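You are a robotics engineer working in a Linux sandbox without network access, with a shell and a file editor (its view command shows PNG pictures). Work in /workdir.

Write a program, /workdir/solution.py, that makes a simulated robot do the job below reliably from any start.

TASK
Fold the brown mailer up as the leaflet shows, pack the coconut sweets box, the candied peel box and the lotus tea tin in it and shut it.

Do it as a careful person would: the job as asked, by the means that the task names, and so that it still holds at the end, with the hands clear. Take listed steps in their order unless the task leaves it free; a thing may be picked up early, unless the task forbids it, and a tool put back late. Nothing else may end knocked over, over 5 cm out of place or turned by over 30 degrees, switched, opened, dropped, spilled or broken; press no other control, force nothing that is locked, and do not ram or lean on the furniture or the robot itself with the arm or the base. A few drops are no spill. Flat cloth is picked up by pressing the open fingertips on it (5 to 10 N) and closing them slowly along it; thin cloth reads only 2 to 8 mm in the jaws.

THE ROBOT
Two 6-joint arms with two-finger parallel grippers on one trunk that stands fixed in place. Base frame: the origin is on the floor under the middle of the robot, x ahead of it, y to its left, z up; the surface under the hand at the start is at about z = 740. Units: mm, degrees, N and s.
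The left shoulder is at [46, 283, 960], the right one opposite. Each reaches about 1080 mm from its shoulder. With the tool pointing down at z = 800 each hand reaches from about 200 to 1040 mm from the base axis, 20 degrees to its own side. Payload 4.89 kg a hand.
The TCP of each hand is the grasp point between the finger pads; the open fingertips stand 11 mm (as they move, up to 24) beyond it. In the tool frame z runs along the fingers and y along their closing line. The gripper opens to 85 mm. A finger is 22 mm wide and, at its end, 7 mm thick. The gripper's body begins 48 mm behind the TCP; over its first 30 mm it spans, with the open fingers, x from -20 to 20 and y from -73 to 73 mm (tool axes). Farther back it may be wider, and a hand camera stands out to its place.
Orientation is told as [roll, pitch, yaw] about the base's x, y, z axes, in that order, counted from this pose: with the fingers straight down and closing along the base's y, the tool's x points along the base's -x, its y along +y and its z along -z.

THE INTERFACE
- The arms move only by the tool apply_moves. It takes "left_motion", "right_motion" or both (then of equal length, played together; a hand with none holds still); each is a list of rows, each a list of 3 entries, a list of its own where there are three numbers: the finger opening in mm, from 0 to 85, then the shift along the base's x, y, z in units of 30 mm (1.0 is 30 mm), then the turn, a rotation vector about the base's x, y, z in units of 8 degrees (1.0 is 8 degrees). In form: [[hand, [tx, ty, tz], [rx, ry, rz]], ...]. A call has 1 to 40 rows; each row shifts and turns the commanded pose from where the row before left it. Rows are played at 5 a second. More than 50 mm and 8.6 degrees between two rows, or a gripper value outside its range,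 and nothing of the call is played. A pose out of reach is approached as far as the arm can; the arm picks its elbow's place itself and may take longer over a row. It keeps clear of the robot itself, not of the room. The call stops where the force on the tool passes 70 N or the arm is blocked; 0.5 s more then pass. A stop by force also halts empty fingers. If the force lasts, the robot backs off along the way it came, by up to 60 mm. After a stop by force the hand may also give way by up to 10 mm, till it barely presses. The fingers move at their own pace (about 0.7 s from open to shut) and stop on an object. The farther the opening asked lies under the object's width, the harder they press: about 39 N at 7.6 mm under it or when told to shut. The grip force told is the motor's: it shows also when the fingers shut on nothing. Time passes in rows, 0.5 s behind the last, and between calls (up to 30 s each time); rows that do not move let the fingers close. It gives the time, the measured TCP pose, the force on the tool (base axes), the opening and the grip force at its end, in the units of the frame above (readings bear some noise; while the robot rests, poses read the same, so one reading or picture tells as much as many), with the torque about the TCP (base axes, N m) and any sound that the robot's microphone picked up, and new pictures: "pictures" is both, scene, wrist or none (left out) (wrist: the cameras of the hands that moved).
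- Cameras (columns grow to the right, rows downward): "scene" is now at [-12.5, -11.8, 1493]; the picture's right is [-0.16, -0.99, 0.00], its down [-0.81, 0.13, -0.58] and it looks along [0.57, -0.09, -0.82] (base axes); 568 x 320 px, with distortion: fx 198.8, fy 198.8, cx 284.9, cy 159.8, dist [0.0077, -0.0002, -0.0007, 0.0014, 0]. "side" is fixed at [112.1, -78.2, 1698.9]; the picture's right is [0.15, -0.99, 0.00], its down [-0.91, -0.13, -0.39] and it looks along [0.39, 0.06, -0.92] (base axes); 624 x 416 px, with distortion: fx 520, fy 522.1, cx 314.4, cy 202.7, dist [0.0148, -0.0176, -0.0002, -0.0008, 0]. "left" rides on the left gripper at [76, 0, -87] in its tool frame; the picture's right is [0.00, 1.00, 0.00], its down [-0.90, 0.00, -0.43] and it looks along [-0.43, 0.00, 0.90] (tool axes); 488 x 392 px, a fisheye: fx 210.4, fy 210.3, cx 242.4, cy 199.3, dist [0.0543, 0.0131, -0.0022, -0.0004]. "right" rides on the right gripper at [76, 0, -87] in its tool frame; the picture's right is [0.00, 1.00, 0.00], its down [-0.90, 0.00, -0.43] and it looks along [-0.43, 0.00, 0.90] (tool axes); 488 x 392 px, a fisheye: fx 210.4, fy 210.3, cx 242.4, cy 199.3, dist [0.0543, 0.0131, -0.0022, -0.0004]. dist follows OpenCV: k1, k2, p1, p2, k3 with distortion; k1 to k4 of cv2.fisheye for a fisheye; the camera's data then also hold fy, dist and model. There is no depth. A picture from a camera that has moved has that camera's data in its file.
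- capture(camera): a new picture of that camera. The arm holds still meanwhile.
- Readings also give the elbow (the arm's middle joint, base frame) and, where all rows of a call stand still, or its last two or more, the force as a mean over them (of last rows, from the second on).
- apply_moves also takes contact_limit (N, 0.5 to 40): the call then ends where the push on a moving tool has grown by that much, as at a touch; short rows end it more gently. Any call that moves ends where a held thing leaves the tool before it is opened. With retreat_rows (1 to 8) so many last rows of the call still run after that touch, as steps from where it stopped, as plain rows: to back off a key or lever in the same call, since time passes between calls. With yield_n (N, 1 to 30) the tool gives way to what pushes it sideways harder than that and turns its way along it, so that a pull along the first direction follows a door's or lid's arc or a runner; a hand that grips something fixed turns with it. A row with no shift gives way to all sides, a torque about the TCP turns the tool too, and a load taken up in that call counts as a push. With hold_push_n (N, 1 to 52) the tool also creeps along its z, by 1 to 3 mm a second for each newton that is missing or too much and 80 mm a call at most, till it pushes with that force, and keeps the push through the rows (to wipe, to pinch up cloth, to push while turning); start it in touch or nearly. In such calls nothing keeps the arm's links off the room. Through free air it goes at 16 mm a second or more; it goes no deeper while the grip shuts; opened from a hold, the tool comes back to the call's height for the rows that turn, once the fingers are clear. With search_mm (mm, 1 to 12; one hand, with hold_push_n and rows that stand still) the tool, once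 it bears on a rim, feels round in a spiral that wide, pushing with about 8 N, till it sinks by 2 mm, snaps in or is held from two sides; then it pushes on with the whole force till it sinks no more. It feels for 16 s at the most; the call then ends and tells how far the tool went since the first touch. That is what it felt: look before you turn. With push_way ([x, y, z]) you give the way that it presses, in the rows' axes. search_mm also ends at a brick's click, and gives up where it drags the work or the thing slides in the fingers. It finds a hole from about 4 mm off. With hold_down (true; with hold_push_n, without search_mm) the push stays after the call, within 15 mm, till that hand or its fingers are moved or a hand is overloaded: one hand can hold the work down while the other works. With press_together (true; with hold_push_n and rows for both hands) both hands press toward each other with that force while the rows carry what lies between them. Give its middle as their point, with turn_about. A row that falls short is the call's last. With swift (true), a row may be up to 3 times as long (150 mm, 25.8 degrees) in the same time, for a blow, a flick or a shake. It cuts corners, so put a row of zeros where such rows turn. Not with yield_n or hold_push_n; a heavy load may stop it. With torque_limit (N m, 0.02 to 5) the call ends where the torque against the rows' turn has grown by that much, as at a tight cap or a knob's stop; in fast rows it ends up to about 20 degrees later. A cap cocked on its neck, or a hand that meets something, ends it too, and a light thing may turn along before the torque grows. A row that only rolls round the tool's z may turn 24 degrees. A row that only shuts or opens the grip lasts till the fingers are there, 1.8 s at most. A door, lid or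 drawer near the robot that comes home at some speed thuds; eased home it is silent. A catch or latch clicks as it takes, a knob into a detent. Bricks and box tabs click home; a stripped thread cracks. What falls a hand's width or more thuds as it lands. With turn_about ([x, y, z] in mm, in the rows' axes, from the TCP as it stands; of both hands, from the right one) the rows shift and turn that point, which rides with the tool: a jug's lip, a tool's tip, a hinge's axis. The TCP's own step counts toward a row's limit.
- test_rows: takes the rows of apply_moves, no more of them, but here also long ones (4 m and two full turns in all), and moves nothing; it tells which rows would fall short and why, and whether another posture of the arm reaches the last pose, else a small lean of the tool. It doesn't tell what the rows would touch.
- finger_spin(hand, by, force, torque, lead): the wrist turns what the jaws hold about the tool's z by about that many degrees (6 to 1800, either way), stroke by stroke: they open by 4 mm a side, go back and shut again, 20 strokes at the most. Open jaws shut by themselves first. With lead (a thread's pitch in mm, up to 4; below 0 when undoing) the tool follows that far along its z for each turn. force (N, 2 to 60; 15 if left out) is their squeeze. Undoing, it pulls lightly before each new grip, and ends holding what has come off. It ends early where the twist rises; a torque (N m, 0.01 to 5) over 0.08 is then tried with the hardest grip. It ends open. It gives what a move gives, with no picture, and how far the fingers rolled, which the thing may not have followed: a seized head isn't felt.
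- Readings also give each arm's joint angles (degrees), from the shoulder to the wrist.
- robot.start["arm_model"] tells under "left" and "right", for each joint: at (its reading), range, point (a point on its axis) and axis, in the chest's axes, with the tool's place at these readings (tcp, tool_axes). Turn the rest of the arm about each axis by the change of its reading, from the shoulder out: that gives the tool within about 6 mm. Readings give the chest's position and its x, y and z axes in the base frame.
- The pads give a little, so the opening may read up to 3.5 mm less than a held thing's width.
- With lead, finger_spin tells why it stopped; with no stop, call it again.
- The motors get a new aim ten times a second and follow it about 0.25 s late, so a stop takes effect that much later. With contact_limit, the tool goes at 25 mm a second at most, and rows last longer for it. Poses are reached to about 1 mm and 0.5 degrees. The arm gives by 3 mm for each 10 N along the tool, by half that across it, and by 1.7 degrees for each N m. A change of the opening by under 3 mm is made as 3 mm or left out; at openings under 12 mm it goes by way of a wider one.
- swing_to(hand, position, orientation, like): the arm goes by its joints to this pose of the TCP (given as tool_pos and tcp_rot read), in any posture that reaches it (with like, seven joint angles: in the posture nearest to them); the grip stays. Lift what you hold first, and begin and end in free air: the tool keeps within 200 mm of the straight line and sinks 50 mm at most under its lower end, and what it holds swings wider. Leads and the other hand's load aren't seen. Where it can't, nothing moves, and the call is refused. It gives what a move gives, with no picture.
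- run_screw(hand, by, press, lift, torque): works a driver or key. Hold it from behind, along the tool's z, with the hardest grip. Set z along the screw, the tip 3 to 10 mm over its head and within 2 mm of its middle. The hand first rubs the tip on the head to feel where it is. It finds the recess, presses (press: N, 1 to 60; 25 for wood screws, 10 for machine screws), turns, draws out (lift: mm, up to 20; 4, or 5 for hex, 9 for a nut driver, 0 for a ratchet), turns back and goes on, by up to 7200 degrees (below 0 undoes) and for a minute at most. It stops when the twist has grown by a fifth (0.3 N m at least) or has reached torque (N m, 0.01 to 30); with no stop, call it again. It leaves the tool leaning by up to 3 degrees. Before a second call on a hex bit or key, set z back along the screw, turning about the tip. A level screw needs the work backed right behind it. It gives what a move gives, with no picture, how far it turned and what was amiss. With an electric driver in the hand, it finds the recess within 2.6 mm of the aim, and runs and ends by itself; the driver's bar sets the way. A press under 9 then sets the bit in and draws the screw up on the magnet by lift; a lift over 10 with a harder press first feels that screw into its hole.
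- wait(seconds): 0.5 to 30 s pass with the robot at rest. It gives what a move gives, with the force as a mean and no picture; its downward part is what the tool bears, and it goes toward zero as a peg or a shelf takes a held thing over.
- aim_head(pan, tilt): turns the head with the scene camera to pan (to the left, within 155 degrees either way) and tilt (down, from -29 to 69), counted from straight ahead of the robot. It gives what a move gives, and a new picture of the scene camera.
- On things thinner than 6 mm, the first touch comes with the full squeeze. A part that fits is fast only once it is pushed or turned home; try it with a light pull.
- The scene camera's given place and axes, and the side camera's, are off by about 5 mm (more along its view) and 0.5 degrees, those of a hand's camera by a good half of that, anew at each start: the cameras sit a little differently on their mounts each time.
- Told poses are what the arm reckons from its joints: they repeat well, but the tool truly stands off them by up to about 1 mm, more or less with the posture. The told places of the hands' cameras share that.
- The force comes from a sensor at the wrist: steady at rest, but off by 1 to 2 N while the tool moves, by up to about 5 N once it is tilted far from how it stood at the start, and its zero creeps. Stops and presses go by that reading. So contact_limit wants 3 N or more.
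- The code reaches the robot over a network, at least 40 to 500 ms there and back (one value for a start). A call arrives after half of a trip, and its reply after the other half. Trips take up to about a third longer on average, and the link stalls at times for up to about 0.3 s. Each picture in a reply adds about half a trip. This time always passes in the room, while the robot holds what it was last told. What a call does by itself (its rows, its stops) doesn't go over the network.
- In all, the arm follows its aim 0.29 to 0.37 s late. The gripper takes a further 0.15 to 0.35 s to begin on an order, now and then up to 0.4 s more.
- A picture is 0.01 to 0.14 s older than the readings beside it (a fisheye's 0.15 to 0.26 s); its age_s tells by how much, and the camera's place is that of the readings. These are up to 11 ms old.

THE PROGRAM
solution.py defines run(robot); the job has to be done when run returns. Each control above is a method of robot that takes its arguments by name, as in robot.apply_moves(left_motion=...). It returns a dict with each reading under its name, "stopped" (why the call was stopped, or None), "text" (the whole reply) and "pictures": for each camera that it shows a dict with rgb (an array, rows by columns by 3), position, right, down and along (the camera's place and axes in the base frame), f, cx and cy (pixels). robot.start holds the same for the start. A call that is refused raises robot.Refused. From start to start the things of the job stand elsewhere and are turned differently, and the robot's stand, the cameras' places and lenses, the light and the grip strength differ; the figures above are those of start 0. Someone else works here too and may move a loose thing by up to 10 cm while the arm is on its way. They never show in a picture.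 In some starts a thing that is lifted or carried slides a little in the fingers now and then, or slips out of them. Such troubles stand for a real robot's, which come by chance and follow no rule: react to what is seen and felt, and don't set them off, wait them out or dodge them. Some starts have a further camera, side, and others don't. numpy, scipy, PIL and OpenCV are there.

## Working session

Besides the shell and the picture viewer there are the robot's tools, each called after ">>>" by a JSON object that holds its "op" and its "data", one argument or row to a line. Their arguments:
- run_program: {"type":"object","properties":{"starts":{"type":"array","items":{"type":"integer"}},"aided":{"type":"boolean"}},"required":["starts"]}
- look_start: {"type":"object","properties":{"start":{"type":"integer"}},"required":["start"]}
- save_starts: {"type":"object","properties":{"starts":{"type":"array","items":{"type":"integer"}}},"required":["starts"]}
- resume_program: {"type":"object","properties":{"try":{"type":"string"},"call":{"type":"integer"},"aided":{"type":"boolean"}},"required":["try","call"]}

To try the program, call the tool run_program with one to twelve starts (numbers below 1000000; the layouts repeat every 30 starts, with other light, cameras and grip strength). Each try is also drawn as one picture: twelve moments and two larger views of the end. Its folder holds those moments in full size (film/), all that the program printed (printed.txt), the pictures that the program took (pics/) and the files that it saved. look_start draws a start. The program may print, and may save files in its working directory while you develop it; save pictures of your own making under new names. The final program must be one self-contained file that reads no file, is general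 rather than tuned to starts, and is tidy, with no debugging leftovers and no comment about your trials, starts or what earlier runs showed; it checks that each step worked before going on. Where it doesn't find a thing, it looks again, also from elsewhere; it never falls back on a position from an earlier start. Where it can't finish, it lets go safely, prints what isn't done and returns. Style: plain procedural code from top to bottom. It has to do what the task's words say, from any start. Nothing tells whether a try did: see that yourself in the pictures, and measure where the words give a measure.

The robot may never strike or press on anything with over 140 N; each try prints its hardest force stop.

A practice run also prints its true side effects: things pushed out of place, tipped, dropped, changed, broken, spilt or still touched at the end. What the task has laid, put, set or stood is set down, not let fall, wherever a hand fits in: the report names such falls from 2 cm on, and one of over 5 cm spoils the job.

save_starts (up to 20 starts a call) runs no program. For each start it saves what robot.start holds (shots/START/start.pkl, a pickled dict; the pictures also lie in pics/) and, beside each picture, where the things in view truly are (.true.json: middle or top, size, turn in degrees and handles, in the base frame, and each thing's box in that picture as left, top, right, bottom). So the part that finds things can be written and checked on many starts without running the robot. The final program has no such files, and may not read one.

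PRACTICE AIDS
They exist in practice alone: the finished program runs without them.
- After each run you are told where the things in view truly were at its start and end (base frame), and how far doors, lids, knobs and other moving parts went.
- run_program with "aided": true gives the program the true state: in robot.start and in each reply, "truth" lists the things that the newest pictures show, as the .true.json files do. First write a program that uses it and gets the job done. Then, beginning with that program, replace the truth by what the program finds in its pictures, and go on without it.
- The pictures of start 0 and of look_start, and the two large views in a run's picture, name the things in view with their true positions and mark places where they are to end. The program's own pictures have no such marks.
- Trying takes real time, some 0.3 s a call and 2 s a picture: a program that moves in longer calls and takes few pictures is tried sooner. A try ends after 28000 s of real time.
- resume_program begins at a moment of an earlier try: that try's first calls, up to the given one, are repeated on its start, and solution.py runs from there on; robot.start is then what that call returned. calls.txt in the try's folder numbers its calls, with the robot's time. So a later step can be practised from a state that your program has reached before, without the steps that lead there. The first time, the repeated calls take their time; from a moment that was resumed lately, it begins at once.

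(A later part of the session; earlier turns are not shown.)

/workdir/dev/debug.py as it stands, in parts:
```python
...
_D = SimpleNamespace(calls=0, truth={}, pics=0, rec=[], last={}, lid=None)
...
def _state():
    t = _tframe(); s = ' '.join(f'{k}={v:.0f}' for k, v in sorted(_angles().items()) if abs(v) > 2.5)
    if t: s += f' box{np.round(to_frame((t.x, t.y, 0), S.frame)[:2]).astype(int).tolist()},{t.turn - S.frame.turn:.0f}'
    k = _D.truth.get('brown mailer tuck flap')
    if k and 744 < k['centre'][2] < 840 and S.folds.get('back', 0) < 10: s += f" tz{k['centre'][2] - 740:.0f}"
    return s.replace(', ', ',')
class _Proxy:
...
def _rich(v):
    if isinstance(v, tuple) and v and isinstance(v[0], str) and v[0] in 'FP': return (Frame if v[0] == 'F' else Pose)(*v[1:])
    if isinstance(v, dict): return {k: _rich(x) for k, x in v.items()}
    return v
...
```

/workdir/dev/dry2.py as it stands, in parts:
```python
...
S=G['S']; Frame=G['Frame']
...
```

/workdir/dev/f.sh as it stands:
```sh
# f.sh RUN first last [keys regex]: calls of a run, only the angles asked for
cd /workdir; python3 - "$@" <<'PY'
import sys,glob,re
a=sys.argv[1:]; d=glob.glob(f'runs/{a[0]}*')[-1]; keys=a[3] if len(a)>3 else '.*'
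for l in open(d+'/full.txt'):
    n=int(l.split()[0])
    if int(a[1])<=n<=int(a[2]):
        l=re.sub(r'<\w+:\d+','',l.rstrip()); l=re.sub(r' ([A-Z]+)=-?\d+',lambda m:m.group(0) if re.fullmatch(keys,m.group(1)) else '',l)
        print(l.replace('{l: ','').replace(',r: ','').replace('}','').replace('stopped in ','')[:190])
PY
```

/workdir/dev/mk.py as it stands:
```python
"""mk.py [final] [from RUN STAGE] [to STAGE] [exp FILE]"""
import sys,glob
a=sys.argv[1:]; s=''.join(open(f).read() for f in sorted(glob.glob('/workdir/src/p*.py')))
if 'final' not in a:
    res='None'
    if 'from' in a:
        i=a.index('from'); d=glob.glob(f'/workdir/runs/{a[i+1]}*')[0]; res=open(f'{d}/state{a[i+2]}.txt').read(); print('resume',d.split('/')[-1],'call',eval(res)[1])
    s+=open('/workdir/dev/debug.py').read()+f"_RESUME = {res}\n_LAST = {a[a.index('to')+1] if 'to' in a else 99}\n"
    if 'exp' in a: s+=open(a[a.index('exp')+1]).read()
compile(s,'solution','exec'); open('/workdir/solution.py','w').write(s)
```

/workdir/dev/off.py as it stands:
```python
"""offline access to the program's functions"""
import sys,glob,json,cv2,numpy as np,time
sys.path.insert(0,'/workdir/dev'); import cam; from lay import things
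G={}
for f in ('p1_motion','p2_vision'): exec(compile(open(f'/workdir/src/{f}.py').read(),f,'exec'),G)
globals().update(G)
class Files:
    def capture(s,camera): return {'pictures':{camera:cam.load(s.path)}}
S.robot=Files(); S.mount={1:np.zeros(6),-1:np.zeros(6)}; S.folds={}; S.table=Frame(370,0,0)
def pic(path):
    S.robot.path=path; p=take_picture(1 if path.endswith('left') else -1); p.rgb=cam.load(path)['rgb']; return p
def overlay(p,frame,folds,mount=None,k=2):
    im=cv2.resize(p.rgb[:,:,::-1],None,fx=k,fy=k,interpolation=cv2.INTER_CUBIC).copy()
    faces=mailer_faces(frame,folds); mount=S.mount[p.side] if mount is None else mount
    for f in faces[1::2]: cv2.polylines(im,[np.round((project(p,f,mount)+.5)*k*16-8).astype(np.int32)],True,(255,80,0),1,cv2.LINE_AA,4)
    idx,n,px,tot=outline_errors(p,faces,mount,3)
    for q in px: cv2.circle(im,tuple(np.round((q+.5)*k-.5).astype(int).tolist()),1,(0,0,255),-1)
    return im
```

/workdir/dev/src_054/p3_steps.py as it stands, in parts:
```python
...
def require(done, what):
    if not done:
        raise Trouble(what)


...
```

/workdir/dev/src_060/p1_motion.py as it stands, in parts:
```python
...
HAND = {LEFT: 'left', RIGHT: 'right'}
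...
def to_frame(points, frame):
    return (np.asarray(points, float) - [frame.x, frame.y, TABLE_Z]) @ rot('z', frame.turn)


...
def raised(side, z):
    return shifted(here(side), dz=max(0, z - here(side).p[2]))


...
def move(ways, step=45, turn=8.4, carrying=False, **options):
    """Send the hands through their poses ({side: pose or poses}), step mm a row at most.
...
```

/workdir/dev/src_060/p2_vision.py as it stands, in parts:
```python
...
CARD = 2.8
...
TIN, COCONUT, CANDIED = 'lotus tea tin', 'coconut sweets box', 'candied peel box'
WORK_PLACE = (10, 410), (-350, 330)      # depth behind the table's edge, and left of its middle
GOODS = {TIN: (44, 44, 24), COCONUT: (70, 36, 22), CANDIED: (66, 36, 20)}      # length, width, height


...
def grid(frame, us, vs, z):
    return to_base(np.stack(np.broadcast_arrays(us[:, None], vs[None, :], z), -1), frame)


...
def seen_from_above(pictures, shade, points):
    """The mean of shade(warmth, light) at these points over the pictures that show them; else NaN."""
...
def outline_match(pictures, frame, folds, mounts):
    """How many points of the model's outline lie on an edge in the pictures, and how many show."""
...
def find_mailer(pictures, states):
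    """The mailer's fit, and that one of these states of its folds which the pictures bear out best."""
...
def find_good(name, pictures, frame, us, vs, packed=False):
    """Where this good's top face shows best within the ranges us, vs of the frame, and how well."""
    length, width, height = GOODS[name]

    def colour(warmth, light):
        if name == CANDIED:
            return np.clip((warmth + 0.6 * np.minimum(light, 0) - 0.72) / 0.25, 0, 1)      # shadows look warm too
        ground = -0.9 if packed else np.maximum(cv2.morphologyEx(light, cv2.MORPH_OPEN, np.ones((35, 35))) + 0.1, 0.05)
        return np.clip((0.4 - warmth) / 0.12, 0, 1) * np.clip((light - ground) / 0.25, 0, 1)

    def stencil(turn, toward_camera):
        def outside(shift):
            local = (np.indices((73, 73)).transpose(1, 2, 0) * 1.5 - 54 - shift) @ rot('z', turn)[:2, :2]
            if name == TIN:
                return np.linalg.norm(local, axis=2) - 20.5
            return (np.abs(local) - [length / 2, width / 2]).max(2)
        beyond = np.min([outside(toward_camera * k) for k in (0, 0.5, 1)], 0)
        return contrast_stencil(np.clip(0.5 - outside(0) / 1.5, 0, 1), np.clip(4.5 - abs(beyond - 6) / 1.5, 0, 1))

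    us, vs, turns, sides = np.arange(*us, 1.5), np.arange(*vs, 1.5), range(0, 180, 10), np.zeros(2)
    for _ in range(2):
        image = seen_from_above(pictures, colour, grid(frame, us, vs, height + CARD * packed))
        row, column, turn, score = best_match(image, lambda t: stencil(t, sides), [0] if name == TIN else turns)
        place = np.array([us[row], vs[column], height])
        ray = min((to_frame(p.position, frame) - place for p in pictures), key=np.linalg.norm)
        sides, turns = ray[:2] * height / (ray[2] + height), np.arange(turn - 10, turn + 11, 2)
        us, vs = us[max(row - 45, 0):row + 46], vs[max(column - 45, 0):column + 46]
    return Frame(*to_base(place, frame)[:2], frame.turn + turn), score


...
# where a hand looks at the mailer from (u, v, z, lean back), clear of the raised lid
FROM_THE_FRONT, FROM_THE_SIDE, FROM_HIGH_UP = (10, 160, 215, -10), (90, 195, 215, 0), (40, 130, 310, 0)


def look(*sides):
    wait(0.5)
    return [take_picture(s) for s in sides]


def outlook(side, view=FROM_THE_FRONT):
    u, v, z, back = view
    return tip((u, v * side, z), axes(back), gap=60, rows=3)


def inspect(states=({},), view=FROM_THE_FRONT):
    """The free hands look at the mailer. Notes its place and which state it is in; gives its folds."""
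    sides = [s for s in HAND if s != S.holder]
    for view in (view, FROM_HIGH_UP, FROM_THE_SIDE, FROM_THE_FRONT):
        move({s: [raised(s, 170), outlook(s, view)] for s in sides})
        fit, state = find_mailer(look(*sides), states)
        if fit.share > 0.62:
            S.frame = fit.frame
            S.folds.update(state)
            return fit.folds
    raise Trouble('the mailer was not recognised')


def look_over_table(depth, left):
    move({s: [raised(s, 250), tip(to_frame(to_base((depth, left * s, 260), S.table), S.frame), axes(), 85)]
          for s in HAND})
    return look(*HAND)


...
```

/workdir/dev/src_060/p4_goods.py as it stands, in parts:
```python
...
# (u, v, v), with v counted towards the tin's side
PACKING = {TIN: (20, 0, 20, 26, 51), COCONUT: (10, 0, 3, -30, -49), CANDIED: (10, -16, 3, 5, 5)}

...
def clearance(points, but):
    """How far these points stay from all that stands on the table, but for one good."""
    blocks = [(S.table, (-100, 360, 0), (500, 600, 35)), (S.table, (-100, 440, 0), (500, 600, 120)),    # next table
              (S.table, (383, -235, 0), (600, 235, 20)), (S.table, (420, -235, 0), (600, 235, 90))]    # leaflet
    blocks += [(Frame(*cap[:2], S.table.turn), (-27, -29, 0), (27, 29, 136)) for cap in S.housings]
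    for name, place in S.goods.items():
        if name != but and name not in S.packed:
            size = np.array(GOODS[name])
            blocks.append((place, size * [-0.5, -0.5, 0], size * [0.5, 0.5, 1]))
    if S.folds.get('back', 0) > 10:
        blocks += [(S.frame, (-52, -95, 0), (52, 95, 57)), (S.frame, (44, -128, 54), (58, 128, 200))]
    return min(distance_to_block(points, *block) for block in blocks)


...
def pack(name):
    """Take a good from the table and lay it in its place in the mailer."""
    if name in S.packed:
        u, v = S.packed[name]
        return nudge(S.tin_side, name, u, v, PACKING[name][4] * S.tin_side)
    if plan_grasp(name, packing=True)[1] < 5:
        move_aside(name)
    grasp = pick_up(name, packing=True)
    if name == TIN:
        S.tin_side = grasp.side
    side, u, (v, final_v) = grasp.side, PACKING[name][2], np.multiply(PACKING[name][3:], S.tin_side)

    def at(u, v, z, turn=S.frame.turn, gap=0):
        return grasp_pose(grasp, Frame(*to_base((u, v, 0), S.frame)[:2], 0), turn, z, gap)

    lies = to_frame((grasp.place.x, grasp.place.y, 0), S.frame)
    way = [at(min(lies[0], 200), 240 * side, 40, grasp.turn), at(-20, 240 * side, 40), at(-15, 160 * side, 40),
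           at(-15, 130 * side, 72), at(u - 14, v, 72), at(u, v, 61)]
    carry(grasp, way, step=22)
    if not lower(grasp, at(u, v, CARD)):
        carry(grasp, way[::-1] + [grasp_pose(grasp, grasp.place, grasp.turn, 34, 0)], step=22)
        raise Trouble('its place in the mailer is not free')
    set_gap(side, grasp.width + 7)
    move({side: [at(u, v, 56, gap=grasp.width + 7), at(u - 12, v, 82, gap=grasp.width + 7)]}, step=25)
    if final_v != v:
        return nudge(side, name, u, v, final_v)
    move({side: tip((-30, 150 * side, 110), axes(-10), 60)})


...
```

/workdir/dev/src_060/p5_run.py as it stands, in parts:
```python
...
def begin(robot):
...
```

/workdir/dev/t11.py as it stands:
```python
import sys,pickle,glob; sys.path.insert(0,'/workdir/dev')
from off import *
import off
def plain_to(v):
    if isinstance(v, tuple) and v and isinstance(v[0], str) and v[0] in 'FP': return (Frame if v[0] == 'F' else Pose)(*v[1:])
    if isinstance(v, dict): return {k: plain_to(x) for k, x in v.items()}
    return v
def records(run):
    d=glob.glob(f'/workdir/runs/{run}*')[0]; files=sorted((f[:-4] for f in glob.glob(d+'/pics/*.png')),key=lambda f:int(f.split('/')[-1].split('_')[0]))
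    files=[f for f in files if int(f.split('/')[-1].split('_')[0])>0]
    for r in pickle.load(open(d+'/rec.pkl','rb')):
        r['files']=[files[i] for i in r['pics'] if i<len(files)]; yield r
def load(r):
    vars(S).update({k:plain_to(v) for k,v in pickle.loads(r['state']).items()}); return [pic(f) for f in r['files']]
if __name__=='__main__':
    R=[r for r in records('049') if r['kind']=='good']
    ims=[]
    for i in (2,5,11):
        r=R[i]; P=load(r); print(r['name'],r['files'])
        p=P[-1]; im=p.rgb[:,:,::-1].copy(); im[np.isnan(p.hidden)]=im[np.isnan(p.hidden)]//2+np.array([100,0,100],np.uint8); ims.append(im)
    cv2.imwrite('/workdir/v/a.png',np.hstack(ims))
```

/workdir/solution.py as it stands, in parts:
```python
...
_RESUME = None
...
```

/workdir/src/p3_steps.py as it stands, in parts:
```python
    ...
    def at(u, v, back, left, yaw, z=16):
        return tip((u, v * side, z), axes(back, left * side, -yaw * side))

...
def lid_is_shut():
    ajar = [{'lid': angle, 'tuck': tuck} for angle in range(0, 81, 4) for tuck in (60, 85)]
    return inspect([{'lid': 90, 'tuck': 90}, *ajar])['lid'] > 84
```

```bash
cd /workdir && python3 - <<'EOF'
p='src/p2_vision.py'; s=open(p).read()
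old=s[s.index("    sides = [s for s in HAND if s != S.holder]\n"):s.index("def look_over_table")]
new='''    sides, found = [s for s in HAND if s != S.holder], []
    for view in (view, FROM_HIGH_UP, FROM_THE_SIDE, view):
        move({s: [raised(s, 170), outlook(s, view)] for s in sides})
        found.append(find_mailer(look(*sides), states))
        fit, state = max(found, key=lambda result: result[0].share)
        if fit.share > 0.78:
            break
    require(fit.share > 0.62, 'the mailer was not recognised')
    S.frame = fit.frame
    S.folds.update(state)
    return fit.folds


'''
s=s.replace(old,new)
s=s.replace('''FROM_THE_FRONT, FROM_THE_SIDE, FROM_HIGH_UP = (10, 160, 215, -10), (90, 195, 215, 0), (40, 130, 310, 0)
''','''FROM_THE_FRONT, FROM_THE_SIDE = (10, 160, 215, -10), (90, 195, 215, 0)
FROM_HIGH_UP, FROM_BEHIND = (40, 130, 310, 0), (140, 140, 100, 25)
''')
s=s.replace('''        image = seen_from_above(pictures, colour, grid(frame, us, vs, height + CARD * packed))
''','''        points = grid(frame, us, vs, height + CARD * packed)
        depth, left, _ = np.moveaxis(to_frame(points, S.table), -1, 0)
        image = seen_from_above(pictures, colour, points) * ((depth < LEAFLET[0]) | (abs(left) > LEAFLET[1]))
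''')
s=s.replace('''WORK_PLACE = (10, 410), (-350, 330)      # depth behind the table's edge, and left of its middle
''','''WORK_PLACE = (10, 410), (-350, 330)      # depth behind the table's edge, and left of its middle
LEAFLET = 383, 235                       # the depth at which its stand begins, and half its width
''')
open(p,'w').write(s)
p='src/p3_steps.py'; s=open(p).read()
s=s.replace('''    ajar = [{'lid': angle, 'tuck': tuck} for angle in range(0, 81, 4) for tuck in (60, 85)]
    return inspect([{'lid': 90, 'tuck': 90}, *ajar])['lid'] > 84''','''    """Seen from the front, a lid that is ajar hides in the mailer's outline; from behind it does not."""
    states = [{'lid': 90, 'tuck': 90}] + [{'lid': angle, 'tuck': tuck} for angle in range(0, 81, 4) for tuck in (60, 85)]
    shut = inspect(states)['lid'] > 84 and inspect(states, FROM_BEHIND)['lid'] > 84
    move({s: outlook(s) for s in HAND})
    return shut''')
open(p,'w').write(s)
p='src/p4_goods.py'; s=open(p).read()
s=s.replace("COCONUT: (10, 0, 3, -30, -49)","COCONUT: (10, -8, 3, -30, -49)").replace("at(u - 14, v, 72)","at(u - 6, v, 72)")
s=s.replace('''    blocks = [(S.table, (-100, 360, 0), (500, 600, 35)), (S.table, (-100, 440, 0), (500, 600, 120)),    # next table
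              (S.table, (383, -235, 0), (600, 235, 20)), (S.table, (420, -235, 0), (600, 235, 90))]    # leaflet
''','''    foot, half = LEAFLET
    blocks = [(S.table, (-100, 360, 0), (500, 600, 35)), (S.table, (-100, 440, 0), (500, 600, 120)),    # next table
              (S.table, (foot, -half, 0), (600, half, 20)), (S.table, (foot + 37, -half, 0), (600, half, 90))]
''')
open(p,'w').write(s)
EOF
python3 dev/dry2.py 300 0 v 2>&1 | grep -E "pack|lid_is|^t " ; python3 dev/dry2.py 450 30 v 2>&1 | grep -E "pack|lid_is|^t "; grep -n "STAGE 17\|lid_is" runs/060_start54/log.txt runs/060_start60/log.txt | head; tail -8 runs/060_start54/full.txt | cut -c1-150; python3 dev/mk.py from 060_start56 8 to 9
```

```text
t 578.0000000000005 calls 237 {'lotu': [130.0, -273.0], 'coco': [241.0, 260.0], 'cand': [208.0, -287.0]}
t 578.6000000000005 calls 237 {'lotu': [130.0, -273.0], 'coco': [241.0, 260.0], 'cand': [208.0, -287.0]}
runs/060_start54/log.txt:70:STAGE 17 shut the lid call 344 t=684.3
runs/060_start54/log.txt:71:  look 361 lid_is_shut sh0.98 moved(-15.1,0.1,6.2) err(1.3,0.4,-0.1) L=90 TF=90
runs/060_start60/log.txt:69:STAGE 17 shut the lid call 343 t=632.3
runs/060_start60/log.txt:70:  look 360 lid_is_shut sh0.90 moved(-18.3,0.7,5.5) err(0.6,-0.0,0.1) L=90 TF=90
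352 t710 shut_lid:955 {l: [2,-1,4],r: [-1,0,-1]} g73.1,0.0 BW=91 FW=90 L=71 LBE=89 LFE=89 LIW=88 LLW=94 LOW=90 LWT=91 RLW=97 TF=103 box[1,0],5 
353 t713 shut_lid:956 {l: [3,-1,6],r: [-1,0,-1]} g75.6,0.0 BW=92 FW=90 L=79 LBE=89 LFE=89 LIW=88 LLW=94 LOW=90 LWT=91 RLW=97 TF=99 box[-15,0],6 
354 t715 shut_lid:957 {l: [3,-1,10],r: [-1,0,-1]} g76.0,0.0 BW=92 FW=90 L=79 LBE=89 LFE=89 LIW=88 LLW=94 LOW=90 LWT=91 RLW=97 TF=99 box[-16,0],6 
355 t724 shut_lid:958 {l: [3,-1,10],r: [-1,0,-1]} g76.0,0.0 BW=92 FW=90 L=79 LBE=89 LFE=89 LIW=88 LLW=94 LOW=90 LWT=91 RLW=97 TF=99 box[-16,0],6 
356 t726 shut_lid:959 {l: [0,-1,2],r: [-1,0,-1]} g72.4,0.0 BW=91 FW=90 L=79 LBE=89 LFE=89 LIW=88 LLW=94 LOW=90 LWT=91 RLW=97 TF=99 box[-16,0],6 STOP s
357 t729 shut_lid:959 {l: [1,-1,0],r: [-1,0,-1]} g71.3,0.0 BW=91 FW=90 L=79 LFE=89 LIW=88 LLW=94 LOW=90 LWT=91 RFE=89 RWT=93 TF=99 box[-16,0],6 
358 t732 inspect:525<lid_is_shut:965 {l: [1,-1,1],r: [-1,-1,-1]} g60.1,60.8 LBE=89 LIW=88 LLW=94 LOW=90 LWT=91 RBE=89 RFE=89 RIW=86 RLW=97 ROW=90 RWT=
359 t734 inspect:526<lid_is_shut:965 {l: [1,-1,1],r: [0,-1,-1]} g60.1,60.8 LBE=89 LIW=88 LLW=94 LOW=90 LWT=91 RBE=89 RFE=89 RIW=86 RLW=97 ROW=90 RWT=9
resume 060_start56 call 179
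```

>>> {"op": "resume_program", "data": {
  "try": "060_start56",
  "call": 179,
  "aided": true
}}

```text
start 56: the program ran to its end; ended at 458 s after 67 calls; force stops 0; side effects: gift front is still touched; picture: runs/061_start56/film.png
truly, at the start (base frame, mm): brown mailer middle [511.0, -62.0, 741.0], turned -105.0 degrees; coconut sweets box middle [646.0, 203.0, 751.0], turned -109.0 degrees; brown mailer inside top [515.0, -63.0, 743.0], turned -105.0 degrees; candied peel box middle [750.0, -348.0, 750.0], turned 168.0 degrees; lotus tea tin middle [624.0, -323.0, 752.0], turned -127.0 degrees; filter housing middle [596.0, -428.0, 807.0], turned -90.0 degrees; filter housing middle [701.0, -428.0, 807.0], turned -90.0 degrees; filter housing middle [491.0, -428.0, 807.0], turned -90.0 degrees; yellow end piece middle [581.0, -508.0, 747.0], turned -90.0 degrees; yellow end piece middle [671.0, -508.0, 747.0], turned -90.0 degrees; yellow end piece middle [491.0, -508.0, 747.0], turned -90.0 degrees; brown mailer left inner wall middle [558.0, 111.0, 741.0], turned to -0.0 degrees (shut 90.0, open 0.0); red sealing ring middle [554.0, -634.0, 760.0], turned -90.0 degrees; brown mailer left wall top middle [551.0, 83.0, 741.0], turned to -0.0 degrees (shut 90.0, open 0.0); brown mailer left back ear middle [612.0, 26.0, 741.0], turned to 0.0 degrees (shut 90.0, open 0.0); brown mailer left outer wall middle [543.0, 54.0, 741.0], turned to -0.0 degrees (shut 90.0, open 0.0)
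truly, at the end (base frame, mm): brown mailer middle [529.0, 20.0, 742.0], turned -90.0 degrees; coconut sweets box middle [646.0, 203.0, 751.0], turned -109.0 degrees; brown mailer inside top [533.0, 20.0, 743.0], turned -90.0 degrees; candied peel box middle [750.0, -348.0, 750.0], turned 168.0 degrees; lotus tea tin middle [624.0, -323.0, 752.0], turned -127.0 degrees; brown mailer left front ear middle [500.0, 110.0, 767.0], turned to 89.4 degrees (shut 90.0, open 0.0); brown mailer left inner wall middle [528.0, 106.0, 769.0], turned to 91.8 degrees (shut 90.0, open 0.0); brown mailer left wall top middle [528.0, 110.0, 795.0], turned to 87.4 degrees (shut 90.0, open 0.0); brown mailer front wall middle [480.0, 20.0, 768.0], turned to 90.1 degrees (shut 90.0, open 0.0); brown mailer left outer wall middle [528.0, 113.0, 768.0], turned to 89.5 degrees (shut 90.0, open 0.0); brown mailer left back ear middle [556.0, 110.0, 767.0], turned to 89.4 degrees (shut 90.0, open 0.0); brown mailer back wall middle [578.0, 20.0, 768.0], turned to 89.4 degrees (shut 90.0, open 0.0); brown mailer left lid wing middle [578.0, 121.0, 842.0], turned to -1.0 degrees (shut 90.0, open 0.0); brown mailer lid middle [578.0, 20.0, 842.0], turned to 0.7 degrees (shut 90.0, open 0.0); brown mailer right lid wing middle [579.0, -81.0, 842.0], turned to 0.0 degrees (shut 90.0, open 0.0); brown mailer right front ear middle [501.0, -70.0, 767.0], turned to 89.4 degrees (shut 90.0, open 0.0)
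truly, parts that move: brown mailer left inner wall turns from 90 (shut) to 0 (open) degrees: -0 at the start, -0 to 104.6 on the way, 91.8 at the end; brown mailer left wall top turns from 90 (shut) to 0 (open) degrees: -0 at the start, -0.5 to 88.8 on the way, 87.4 at the end; brown mailer left back ear turns from 90 (shut) to 0 (open) degrees: 0 at the start, -17.8 to 141.1 on the way, 89.4 at the end; brown mailer left outer wall turns from 90 (shut) to 0 (open) degrees: -0 at the start, -0.1 to 90.4 on the way, 89.5 at the end; brown mailer right lid wing turns from 90 (shut) to 0 (open) degrees: 0 at the start, 0 to 0 on the way, 0 at the end; brown mailer lid turns from 90 (shut) to 0 (open) degrees: -0 at the start, -0 to 6.8 on the way, 0.7 at the end; brown mailer back wall turns from 90 (shut) to 0 (open) degrees: -0 at the start, -0 to 144.2 on the way, 89.4 at the end; brown mailer tuck flap turns from 90 (shut) to 0 (open) degrees: -0 at the start, -0 to 1.6 on the way, 1 at the end
```

```bash
cd /workdir && sh dev/f.sh 061_start56 190 246 'R..|FW' | cut -c1-150 | head -40; cat runs/061_start56/log.txt | cut -c1-150
cat > dev/e4.py <<'EOF'

def run(robot):
    sys.stdout = open('log.txt', 'w', buffering=1); _D.full = open('full.txt', 'w', buffering=1)
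    begin(_Proxy(robot)); aim = S.aim
    vars(S).update({k: _rich(v) for k, v in pickle.loads(base64.b64decode(_RESUME[2])).items()}); S.aim = aim
    S.folds['lid'] = S.folds['tuck'] = 90
    print(lid_is_shut(), _state())
    pickle.dump(_D.rec, open('rec.pkl', 'wb')); sys.stdout.close(); sys.stdout = sys.__stdout__
EOF
python3 dev/mk.py from 060_start54 17 exp dev/e4.py
```

```text
190 t360 inspect:530 [-1,0,0][1,0,0] g2.9,60.0 FW=90 RFE=82 box[0,1],-0
192 t362 raise_side_wall:821 [-1,0,1][0,2,-1] g2.9,60.0 FW=90 box[-1,3],-1
193 t363 raise_side_wall:822 [-1,0,0][0,1,-1] g2.9,60.0 FW=90 RBE=81 RFE=82 box[-1,3],-1
194 t365 raise_side_wall:823 [-1,0,1][0,1,-1] g2.9,60.0 FW=90 RBE=81 RFE=82 box[0,2],-1
195 t367 raise_side_wall:824 [-2,4,15][1,1,-1] g2.9,60.0 FW=90 RBE=81 RFE=82 box[0,-2],-1
196 t370 raise_side_wall:826 [-1,4,16][0,0,0] g2.9,29.6 FW=90 RBE=81 RFE=82 box[0,-2],-1
197 t373 raise_side_wall:827 [-1,3,16][0,0,0] g2.9,29.6 FW=90 RBE=81 RFE=82 box[0,-3],-1
198 t377 raise_side_wall:828 [-1,2,16][1,0,0] g2.9,29.6 FW=90 RBE=81 RFE=82 box[0,-3],-1
199 t380 raise_side_wall:829 [-1,3,17][0,2,-1] g2.9,29.6 FW=90 RBE=81 box[0,-3],-1
200 t381 inspect:529 [0,1,15][0,1,0] g2.9,59.7 FW=90 RFE=82 box[0,-3],-1
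201 t383 inspect:530 [-1,1,15][1,1,0] g2.9,59.7 FW=90 RFE=82 box[0,-3],-1
203 t386 release_front_wall:623 [-1,0,0][0,0,0] g33.9,59.7 FW=90 box[-1,-1],-0
204 t390 inspect:529 [-1,0,0][0,0,0] g60.0,59.7 RBE=81 RFE=82 box[-1,-1],-0
205 t391 inspect:530 [-1,0,0][0,0,0] g60.0,59.7 RBE=81 RFE=82 box[-1,-1],-0
208 t395 hold_front_wall:615 [-1,0,1][0,0,1] g33.9,59.7 FW=90 RFE=82 box[-1,0],-0
209 t396 hold_front_wall:616 [-2,0,1][0,0,0] g2.9,59.7 FW=90 RFE=82 box[1,0],-0
210 t397 hold_at:640 [-1,0,1][0,0,0] g2.9,59.7 FW=90 RFE=82 box[1,0],-0
211 t398 hold_at:641 [-1,0,0][0,0,0] g2.9,59.7 FW=90 RFE=82 box[1,-1],-0
212 t400 inspect:529 [-1,0,0][1,0,0] g2.9,59.7 FW=90 RFE=82 box[1,-1],-0
213 t401 inspect:530 [-1,0,0][1,0,0] g2.9,59.7 FW=90 RFE=82 box[1,-1],-0
215 t403 raise_side_wall:821 [-2,0,2][0,1,-1] g2.9,59.7 FW=90 box[0,2],0
216 t404 raise_side_wall:822 [-1,0,0][1,2,-1] g2.9,59.7 FW=90 RFE=82 box[0,2],0
217 t406 raise_side_wall:823 [-1,0,0][0,1,-1] g2.9,59.7 FW=90 RBE=81 RFE=82 box[0,1],0
218 t408 raise_side_wall:824 [-1,1,0][0,-1,-1] g2.9,60.0 FW=90 RBE=81 RIW=11 ROW=17 RWT=12 box[0,0],-1
219 t411 raise_side_wall:826 [-1,1,0][0,0,0] g2.9,29.9 FW=90 RIW=5 ROW=86 RWT=6 box[0,0],-1
220 t414 raise_side_wall:827 [-2,-1,2][0,1,2] g2.9,29.6 FW=90 RFE=90 RIW=12 ROW=90 RWT=76 box[0,0],-1
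221 t418 raise_side_wall:828 [-1,0,0][0,1,2] g2.9,29.6 FW=90 RFE=90 RIW=11 ROW=90 RWT=77 box[0,0],-1
222 t421 raise_side_wall:829 [-1,0,0][0,1,-1] g2.9,29.6 FW=90 RWT=42 box[0,0],-1
223 t422 inspect:529 [-1,0,0][0,1,0] g2.9,60.9 FW=90 RFE=86 box[0,0],-1
224 t423 inspect:530 [-1,0,0][0,1,0] g2.9,60.9 FW=90 RFE=86 box[0,-1],-1
226 t426 lock_side_wall:845 [-1,0,0][0,2,-1] g2.9,57.7 FW=90 RBE=85 ROW=50 RWT=42 box[0,0],-1
227 t429 lock_side_wall:846 [-1,0,0][0,1,-2] g2.9,57.7 FW=90 RBE=89 RFE=89 ROW=84 RWT=52 box[0,1],-1
228 t430 lock_side_wall:850 [-1,0,0][0,1,-1] g2.9,58.0 FW=90 RBE=89 RFE=89 RIW=6 ROW=84 RWT=66 box[0,0],-1
229 t432 lock_side_wall:850 [0,0,0][0,2,0] g2.9,58.0 FW=90 RBE=89 RFE=89 RIW=8 ROW=84 RWT=80 box[0,1],-1
230 t433 lock_side_wall:850 [-1,-1,0][0,1,0] g2.9,51.9 FW=90 RBE=89 RFE=89 RIW=9 ROW=84 RWT=93 box[0,0],-1
231 t435 lock_side_wall:850 [-1,-1,1][0,0,3] g2.9,46.4 FW=90 RBE=89 RFE=89 RIW=29 ROW=84 RWT=88 box[0,0],-1
232 t436 lock_side_wall:850 [-1,0,0][1,1,2] g2.9,38.9 FW=90 RBE=89 RFE=89 RIW=33 ROW=88 RWT=99 box[0,0],-1
233 t437 lock_side_wall:850 [-1,-1,0][1,1,2] g2.9,32.8 FW=90 RBE=89 RFE=89 RIW=49 ROW=88 RWT=98 box[0,0],-1
234 t439 lock_side_wall:852 [0,-2,0][0,3,2] g2.9,24.4 FW=90 RBE=89 RFE=89 RIW=60 ROW=89 RWT=99 box[0,0],-1 STOP row 4 (right hand): the held thing lef
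235 t440 lock_side_wall:852 [-1,1,0][-1,0,6] g2.9,24.4 FW=90 RBE=89 RFE=89 RIW=60 ROW=89 RWT=99 box[0,0],0
STAGE 8 raise the right side wall call 179 t=341.4
  look 184 hold_at sh0.95 moved(-0.4,0.3,-0.1) err(0.3,0.1,0.4) 
  look 191 hold_at sh0.87 moved(1.5,0.6,0.5) err(1.0,-0.5,0.7) 
  look 202 side_wall_is_raised sh0.87 moved(1.0,-2.0,-0.3) err(1.1,0.5,0.4) ROW=0 RWT=0 RIW=8
RETRY side_wall_is_raised (-1,) 202 BW=88 FW=90 LBE=89 LFE=89 LIW=92 LOW=90 LWT=88 RFE=82 box[-1,-1],-0
  look 207 hold_at sh0.88 moved(-0.5,-0.2,-0.0) err(0.6,0.3,0.4) 
  look 214 hold_at sh0.86 moved(1.8,-0.2,0.3) err(0.3,0.7,0.6) 
  look 225 side_wall_is_raised sh0.83 moved(-0.1,-0.5,0.2) err(0.3,0.3,0.8) ROW=50 RWT=40 RIW=8
STAGE 9 lock the right side wall call 225 t=423.4
  look 246 side_wall_is_locked sh0.84 moved(0.1,-0.3,0.3) err(0.4,0.0,1.0) ROW=90 RWT=90 RIW=90 FW=90/90 BW=90/89 RBE=90 RFE=90/89
DONE BW=89 FW=90 LBE=89 LFE=89 LIW=92 LOW=90 LWT=87 RFE=89 box[0,0],-1 LID (0.7, None) t 457.3
resume 060_start54 call 344
```

>>> {"op": "resume_program", "data": {
  "try": "060_start54",
  "call": 359,
  "aided": true
}}

```text
start 54: the program ran to its end; ended at 745 s after 9 calls; force stops 0; side effects: none; picture: runs/062_start54/film.png
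truly, at the start (base frame, mm): brown mailer middle [497.0, -14.0, 741.0], turned -96.0 degrees; coconut sweets box middle [672.0, 166.0, 751.0], turned -99.0 degrees; brown mailer inside top [501.0, -15.0, 743.0], turned -96.0 degrees; candied peel box middle [593.0, -337.0, 750.0], turned -134.0 degrees; lotus tea tin middle [578.0, -244.0, 752.0], turned -123.0 degrees; filter housing middle [546.0, -428.0, 807.0], turned -90.0 degrees; brown mailer left inner wall middle [516.0, 163.0, 741.0], turned to -0.0 degrees (shut 90.0, open 0.0); filter housing middle [651.0, -428.0, 807.0], turned -90.0 degrees; brown mailer left wall top middle [513.0, 135.0, 741.0], turned to -0.0 degrees (shut 90.0, open 0.0); brown mailer left outer wall middle [510.0, 105.0, 741.0], turned to -0.0 degrees (shut 90.0, open 0.0); filter housing middle [441.0, -428.0, 807.0], turned -90.0 degrees; brown mailer left back ear middle [582.0, 88.0, 741.0], turned to 0.0 degrees (shut 90.0, open 0.0); brown mailer left front ear middle [435.0, 104.0, 741.0], turned to -0.0 degrees (shut 90.0, open 0.0); brown mailer left lid wing middle [657.0, 70.0, 741.0], turned to 0.0 degrees (shut 90.0, open 0.0); brown mailer right inner wall middle [478.0, -192.0, 741.0], turned to 0.0 degrees (shut 90.0, open 0.0); brown mailer back wall middle [572.0, -23.0, 741.0], turned to -0.0 degrees (shut 90.0, open 0.0)
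truly, at the end (base frame, mm): brown mailer middle [495.0, -42.0, 741.0], turned -83.0 degrees; coconut sweets box middle [480.0, 20.0, 761.0], turned -171.0 degrees; brown mailer inside top [499.0, -41.0, 743.0], turned -83.0 degrees; candied peel box middle [488.0, -57.0, 753.0], turned 28.0 degrees; lotus tea tin middle [508.0, -94.0, 755.0], turned -108.0 degrees; brown mailer right wall top middle [505.0, -131.0, 794.0], turned to 93.3 degrees (shut 90.0, open 0.0); brown mailer left wall top middle [485.0, 48.0, 794.0], turned to 91.4 degrees (shut 90.0, open 0.0); brown mailer right lid wing middle [502.0, -121.0, 784.0], turned to 96.6 degrees (shut 90.0, open 0.0); brown mailer left lid wing middle [483.0, 38.0, 784.0], turned to 93.7 degrees (shut 90.0, open 0.0); brown mailer right outer wall middle [506.0, -135.0, 768.0], turned to 89.5 degrees (shut 90.0, open 0.0); brown mailer left outer wall middle [484.0, 51.0, 768.0], turned to 89.5 degrees (shut 90.0, open 0.0); brown mailer right inner wall middle [505.0, -127.0, 768.0], turned to 85.9 degrees (shut 90.0, open 0.0); brown mailer left inner wall middle [485.0, 44.0, 769.0], turned to 87.8 degrees (shut 90.0, open 0.0); brown mailer right back ear middle [532.0, -128.0, 766.0], turned to 89.4 degrees (shut 90.0, open 0.0); brown mailer left back ear middle [512.0, 51.0, 766.0], turned to 89.4 degrees (shut 90.0, open 0.0); brown mailer right front ear middle [478.0, -134.0, 766.0], turned to 89.4 degrees (shut 90.0, open 0.0)
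truly, parts that move: brown mailer left inner wall turns from 90 (shut) to 0 (open) degrees: -0 at the start, -0 to 104.2 on the way, 87.8 at the end; brown mailer left wall top turns from 90 (shut) to 0 (open) degrees: -0 at the start, -0.5 to 91.6 on the way, 91.4 at the end; brown mailer left outer wall turns from 90 (shut) to 0 (open) degrees: -0 at the start, -0.1 to 90.5 on the way, 89.5 at the end; brown mailer left back ear turns from 90 (shut) to 0 (open) degrees: 0 at the start, -22.5 to 140.2 on the way, 89.4 at the end; brown mailer left front ear turns from 90 (shut) to 0 (open) degrees: -0 at the start, -14.3 to 144.7 on the way, 89.4 at the end; brown mailer left lid wing turns from 90 (shut) to 0 (open) degrees: 0 at the start, 0 to 158.8 on the way, 93.7 at the end; brown mailer right inner wall turns from 90 (shut) to 0 (open) degrees: 0 at the start, 0 to 99 on the way, 85.9 at the end; brown mailer back wall turns from 90 (shut) to 0 (open) degrees: -0 at the start, -0 to 146 on the way, 91.4 at the end
```

```bash
cd /workdir && cat runs/062_start54/log.txt | cut -c1-200; cat > dev/t21.py <<'EOF'
import sys; sys.path.insert(0,'/workdir/dev')
from t11 import *
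import re
d=glob.glob(f'/workdir/runs/{sys.argv[1]}*')[0]
R=[r for r in pickle.load(open(d+'/rec.pkl','rb')) if r['kind']=='mailer']; r=R[-1]
files=sorted((f[:-4] for f in glob.glob(d+'/pics/*.png')),key=lambda f:int(f.split('/')[-1].split('_')[0]))
r['files']=[f for f in files if f.endswith(('left','right'))][-2:]
P=load(r); fit,state=find_mailer(P,r['states']); print(round(fit.share,2),state,{k:round(fit.folds[k]) for k in ('lid','tuck',('wing',1),('wing',-1))})
for st in r['states'][:1]+r['states'][-10::2]:
    a,b=outline_match(P,fit.frame,{**fit.folds,**st},S.mount); print(st,round(2*a-b),b)
cv2.imwrite('/workdir/v/a.png',np.hstack([overlay(p,fit.frame,fit.folds,k=2)[250:,100:900] for p in P]))
EOF
python3 dev/t21.py 062
```

```text
  look 4 lid_is_shut sh0.98 moved(-15.3,0.1,6.2) err(1.2,0.4,-0.1) L=90 TF=90
  look 8 lid_is_shut sh0.88 moved(-0.8,0.1,-0.2) err(0.4,0.4,-0.3) L=80 TF=85
False LBE=89 LFE=89 LIW=88 LLW=94 LOW=90 LWT=91 RBE=89 RIW=86 RLW=97 ROW=90 RWT=93 box[0,0],0
0.88 {'lid': 80, 'tuck': 85} {'lid': 80, 'tuck': 85, ('wing', 1): 95, ('wing', -1): 100}
{'lid': 90, 'tuck': 90} 18 169
{'lid': 64, 'tuck': 60} 11 135
{'lid': 68, 'tuck': 60} 11 138
{'lid': 72, 'tuck': 60} 2 161
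{'lid': 76, 'tuck': 60} -12 182
{'lid': 80, 'tuck': 60} 137 180
```

View /workdir/v/a.png

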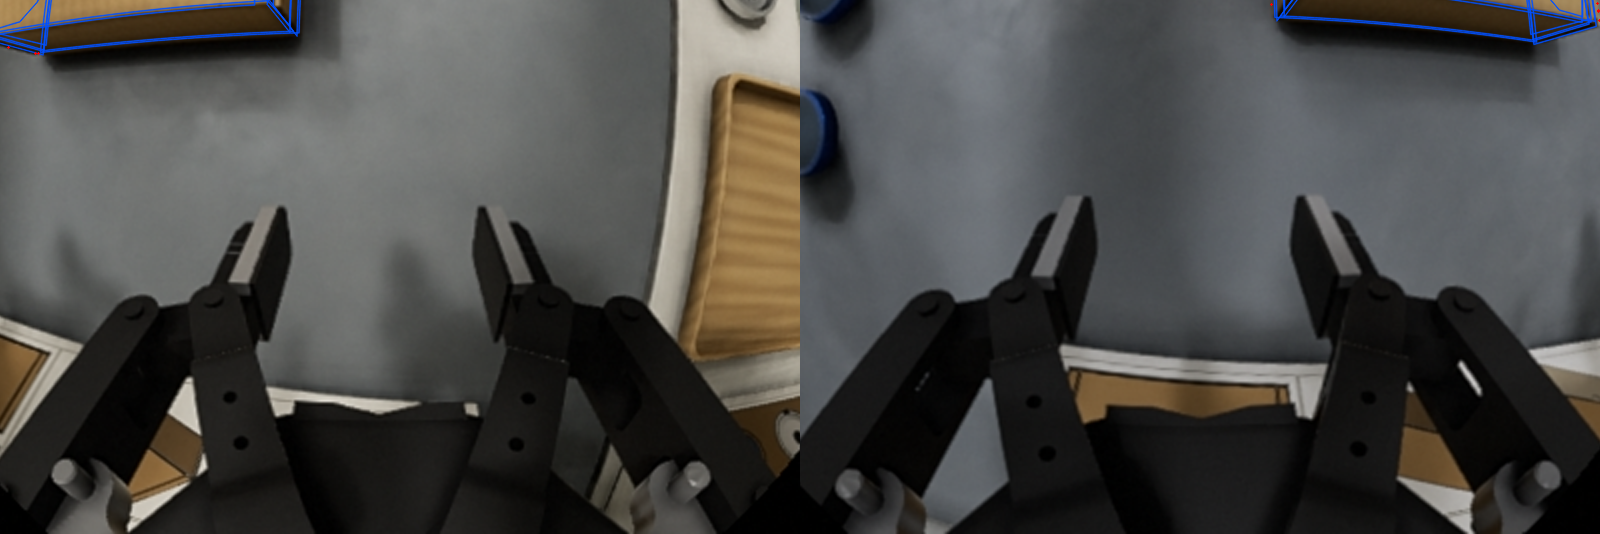

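```bash
cd /workdir && awk 'length>110 {print FILENAME":"FNR": "length}' src/*.py | wc -l; awk 'length>116 {print FILENAME":"FNR": "$0}' src/*.py; python3 -m pyflakes --version 2>/dev/null
```

```text
37
src/p2_vision.py:95:     picture.brown = (rgb[..., 0] - rgb[..., 2] * np.exp(np.median(warmths[bare]) + 0.24)) / np.exp(np.median(lights[bare]))
src/p2_vision.py:98:     fingers = cv2.dilate(((picture.light < -1.1) & (np.abs(picture.warmth) < 0.35)).astype(np.uint8), np.ones((5, 5))) > 0
src/p2_vision.py:149:     rim = (ends[:, 0] + ends[:, 1] + ends[:, 2] + ends[:, 3] > 1.5) & (np.minimum(ends[:, :2].max(1), ends[:, 2:].max(1)) < 0.2)
src/p2_vision.py:295:         ground = -0.9 if packed else np.maximum(cv2.morphologyEx(light, cv2.MORPH_OPEN, np.ones((35, 35))) + 0.1, 0.05)
src/p3_steps.py:207:     return tip((-4, v * side, z), rot('x', -lean * side) @ axes(-10), gap, (7, (side if outer else -side) * gap / 2), rows)
src/p3_steps.py:231:         return finger_edge(side, 93 + 114.5 * c + 1.4 * s - inward, 1.4 + 114.5 * s - 1.4 * c - down, gap, lean, True)
src/p3_steps.py:371:         return tip((49.5 - 50 * s + off * c, 28, 53.4 + 50 * c + off * s), axes(lean, 0, -90), gap, (0, gap / 2), rows)
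src/p3_steps.py:374:           LEFT: [tip((20, 130, 240), axes(10, 0, -90), 46), shifted(on_tuck(50), 10, 0, 45), on_tuck(50, 10)]}, step=30)
src/p3_steps.py:392:     states = [{'lid': 90, 'tuck': 90}] + [{'lid': angle, 'tuck': tuck} for angle in range(0, 81, 4) for tuck in (60, 85)]
src/p4_goods.py:24:         (14, half + 31, reach - 48), (18, 52 + half / 2, -50), (18, 66 + 0.4 * half, -68)) for x in (-width, 0, width)]
src/p4_goods.py:75:     return np.mean(seen_from_above(pictures, lambda warmth, light: (warmth > 0.05) | (light > 0.25), strip) == 0) < 0.22
src/p4_goods.py:140:         room = clearance(np.vstack([hand_points(grasp_pose(grasp, place, place.turn, 0, grasp.width + 20)), corners]), name)
```

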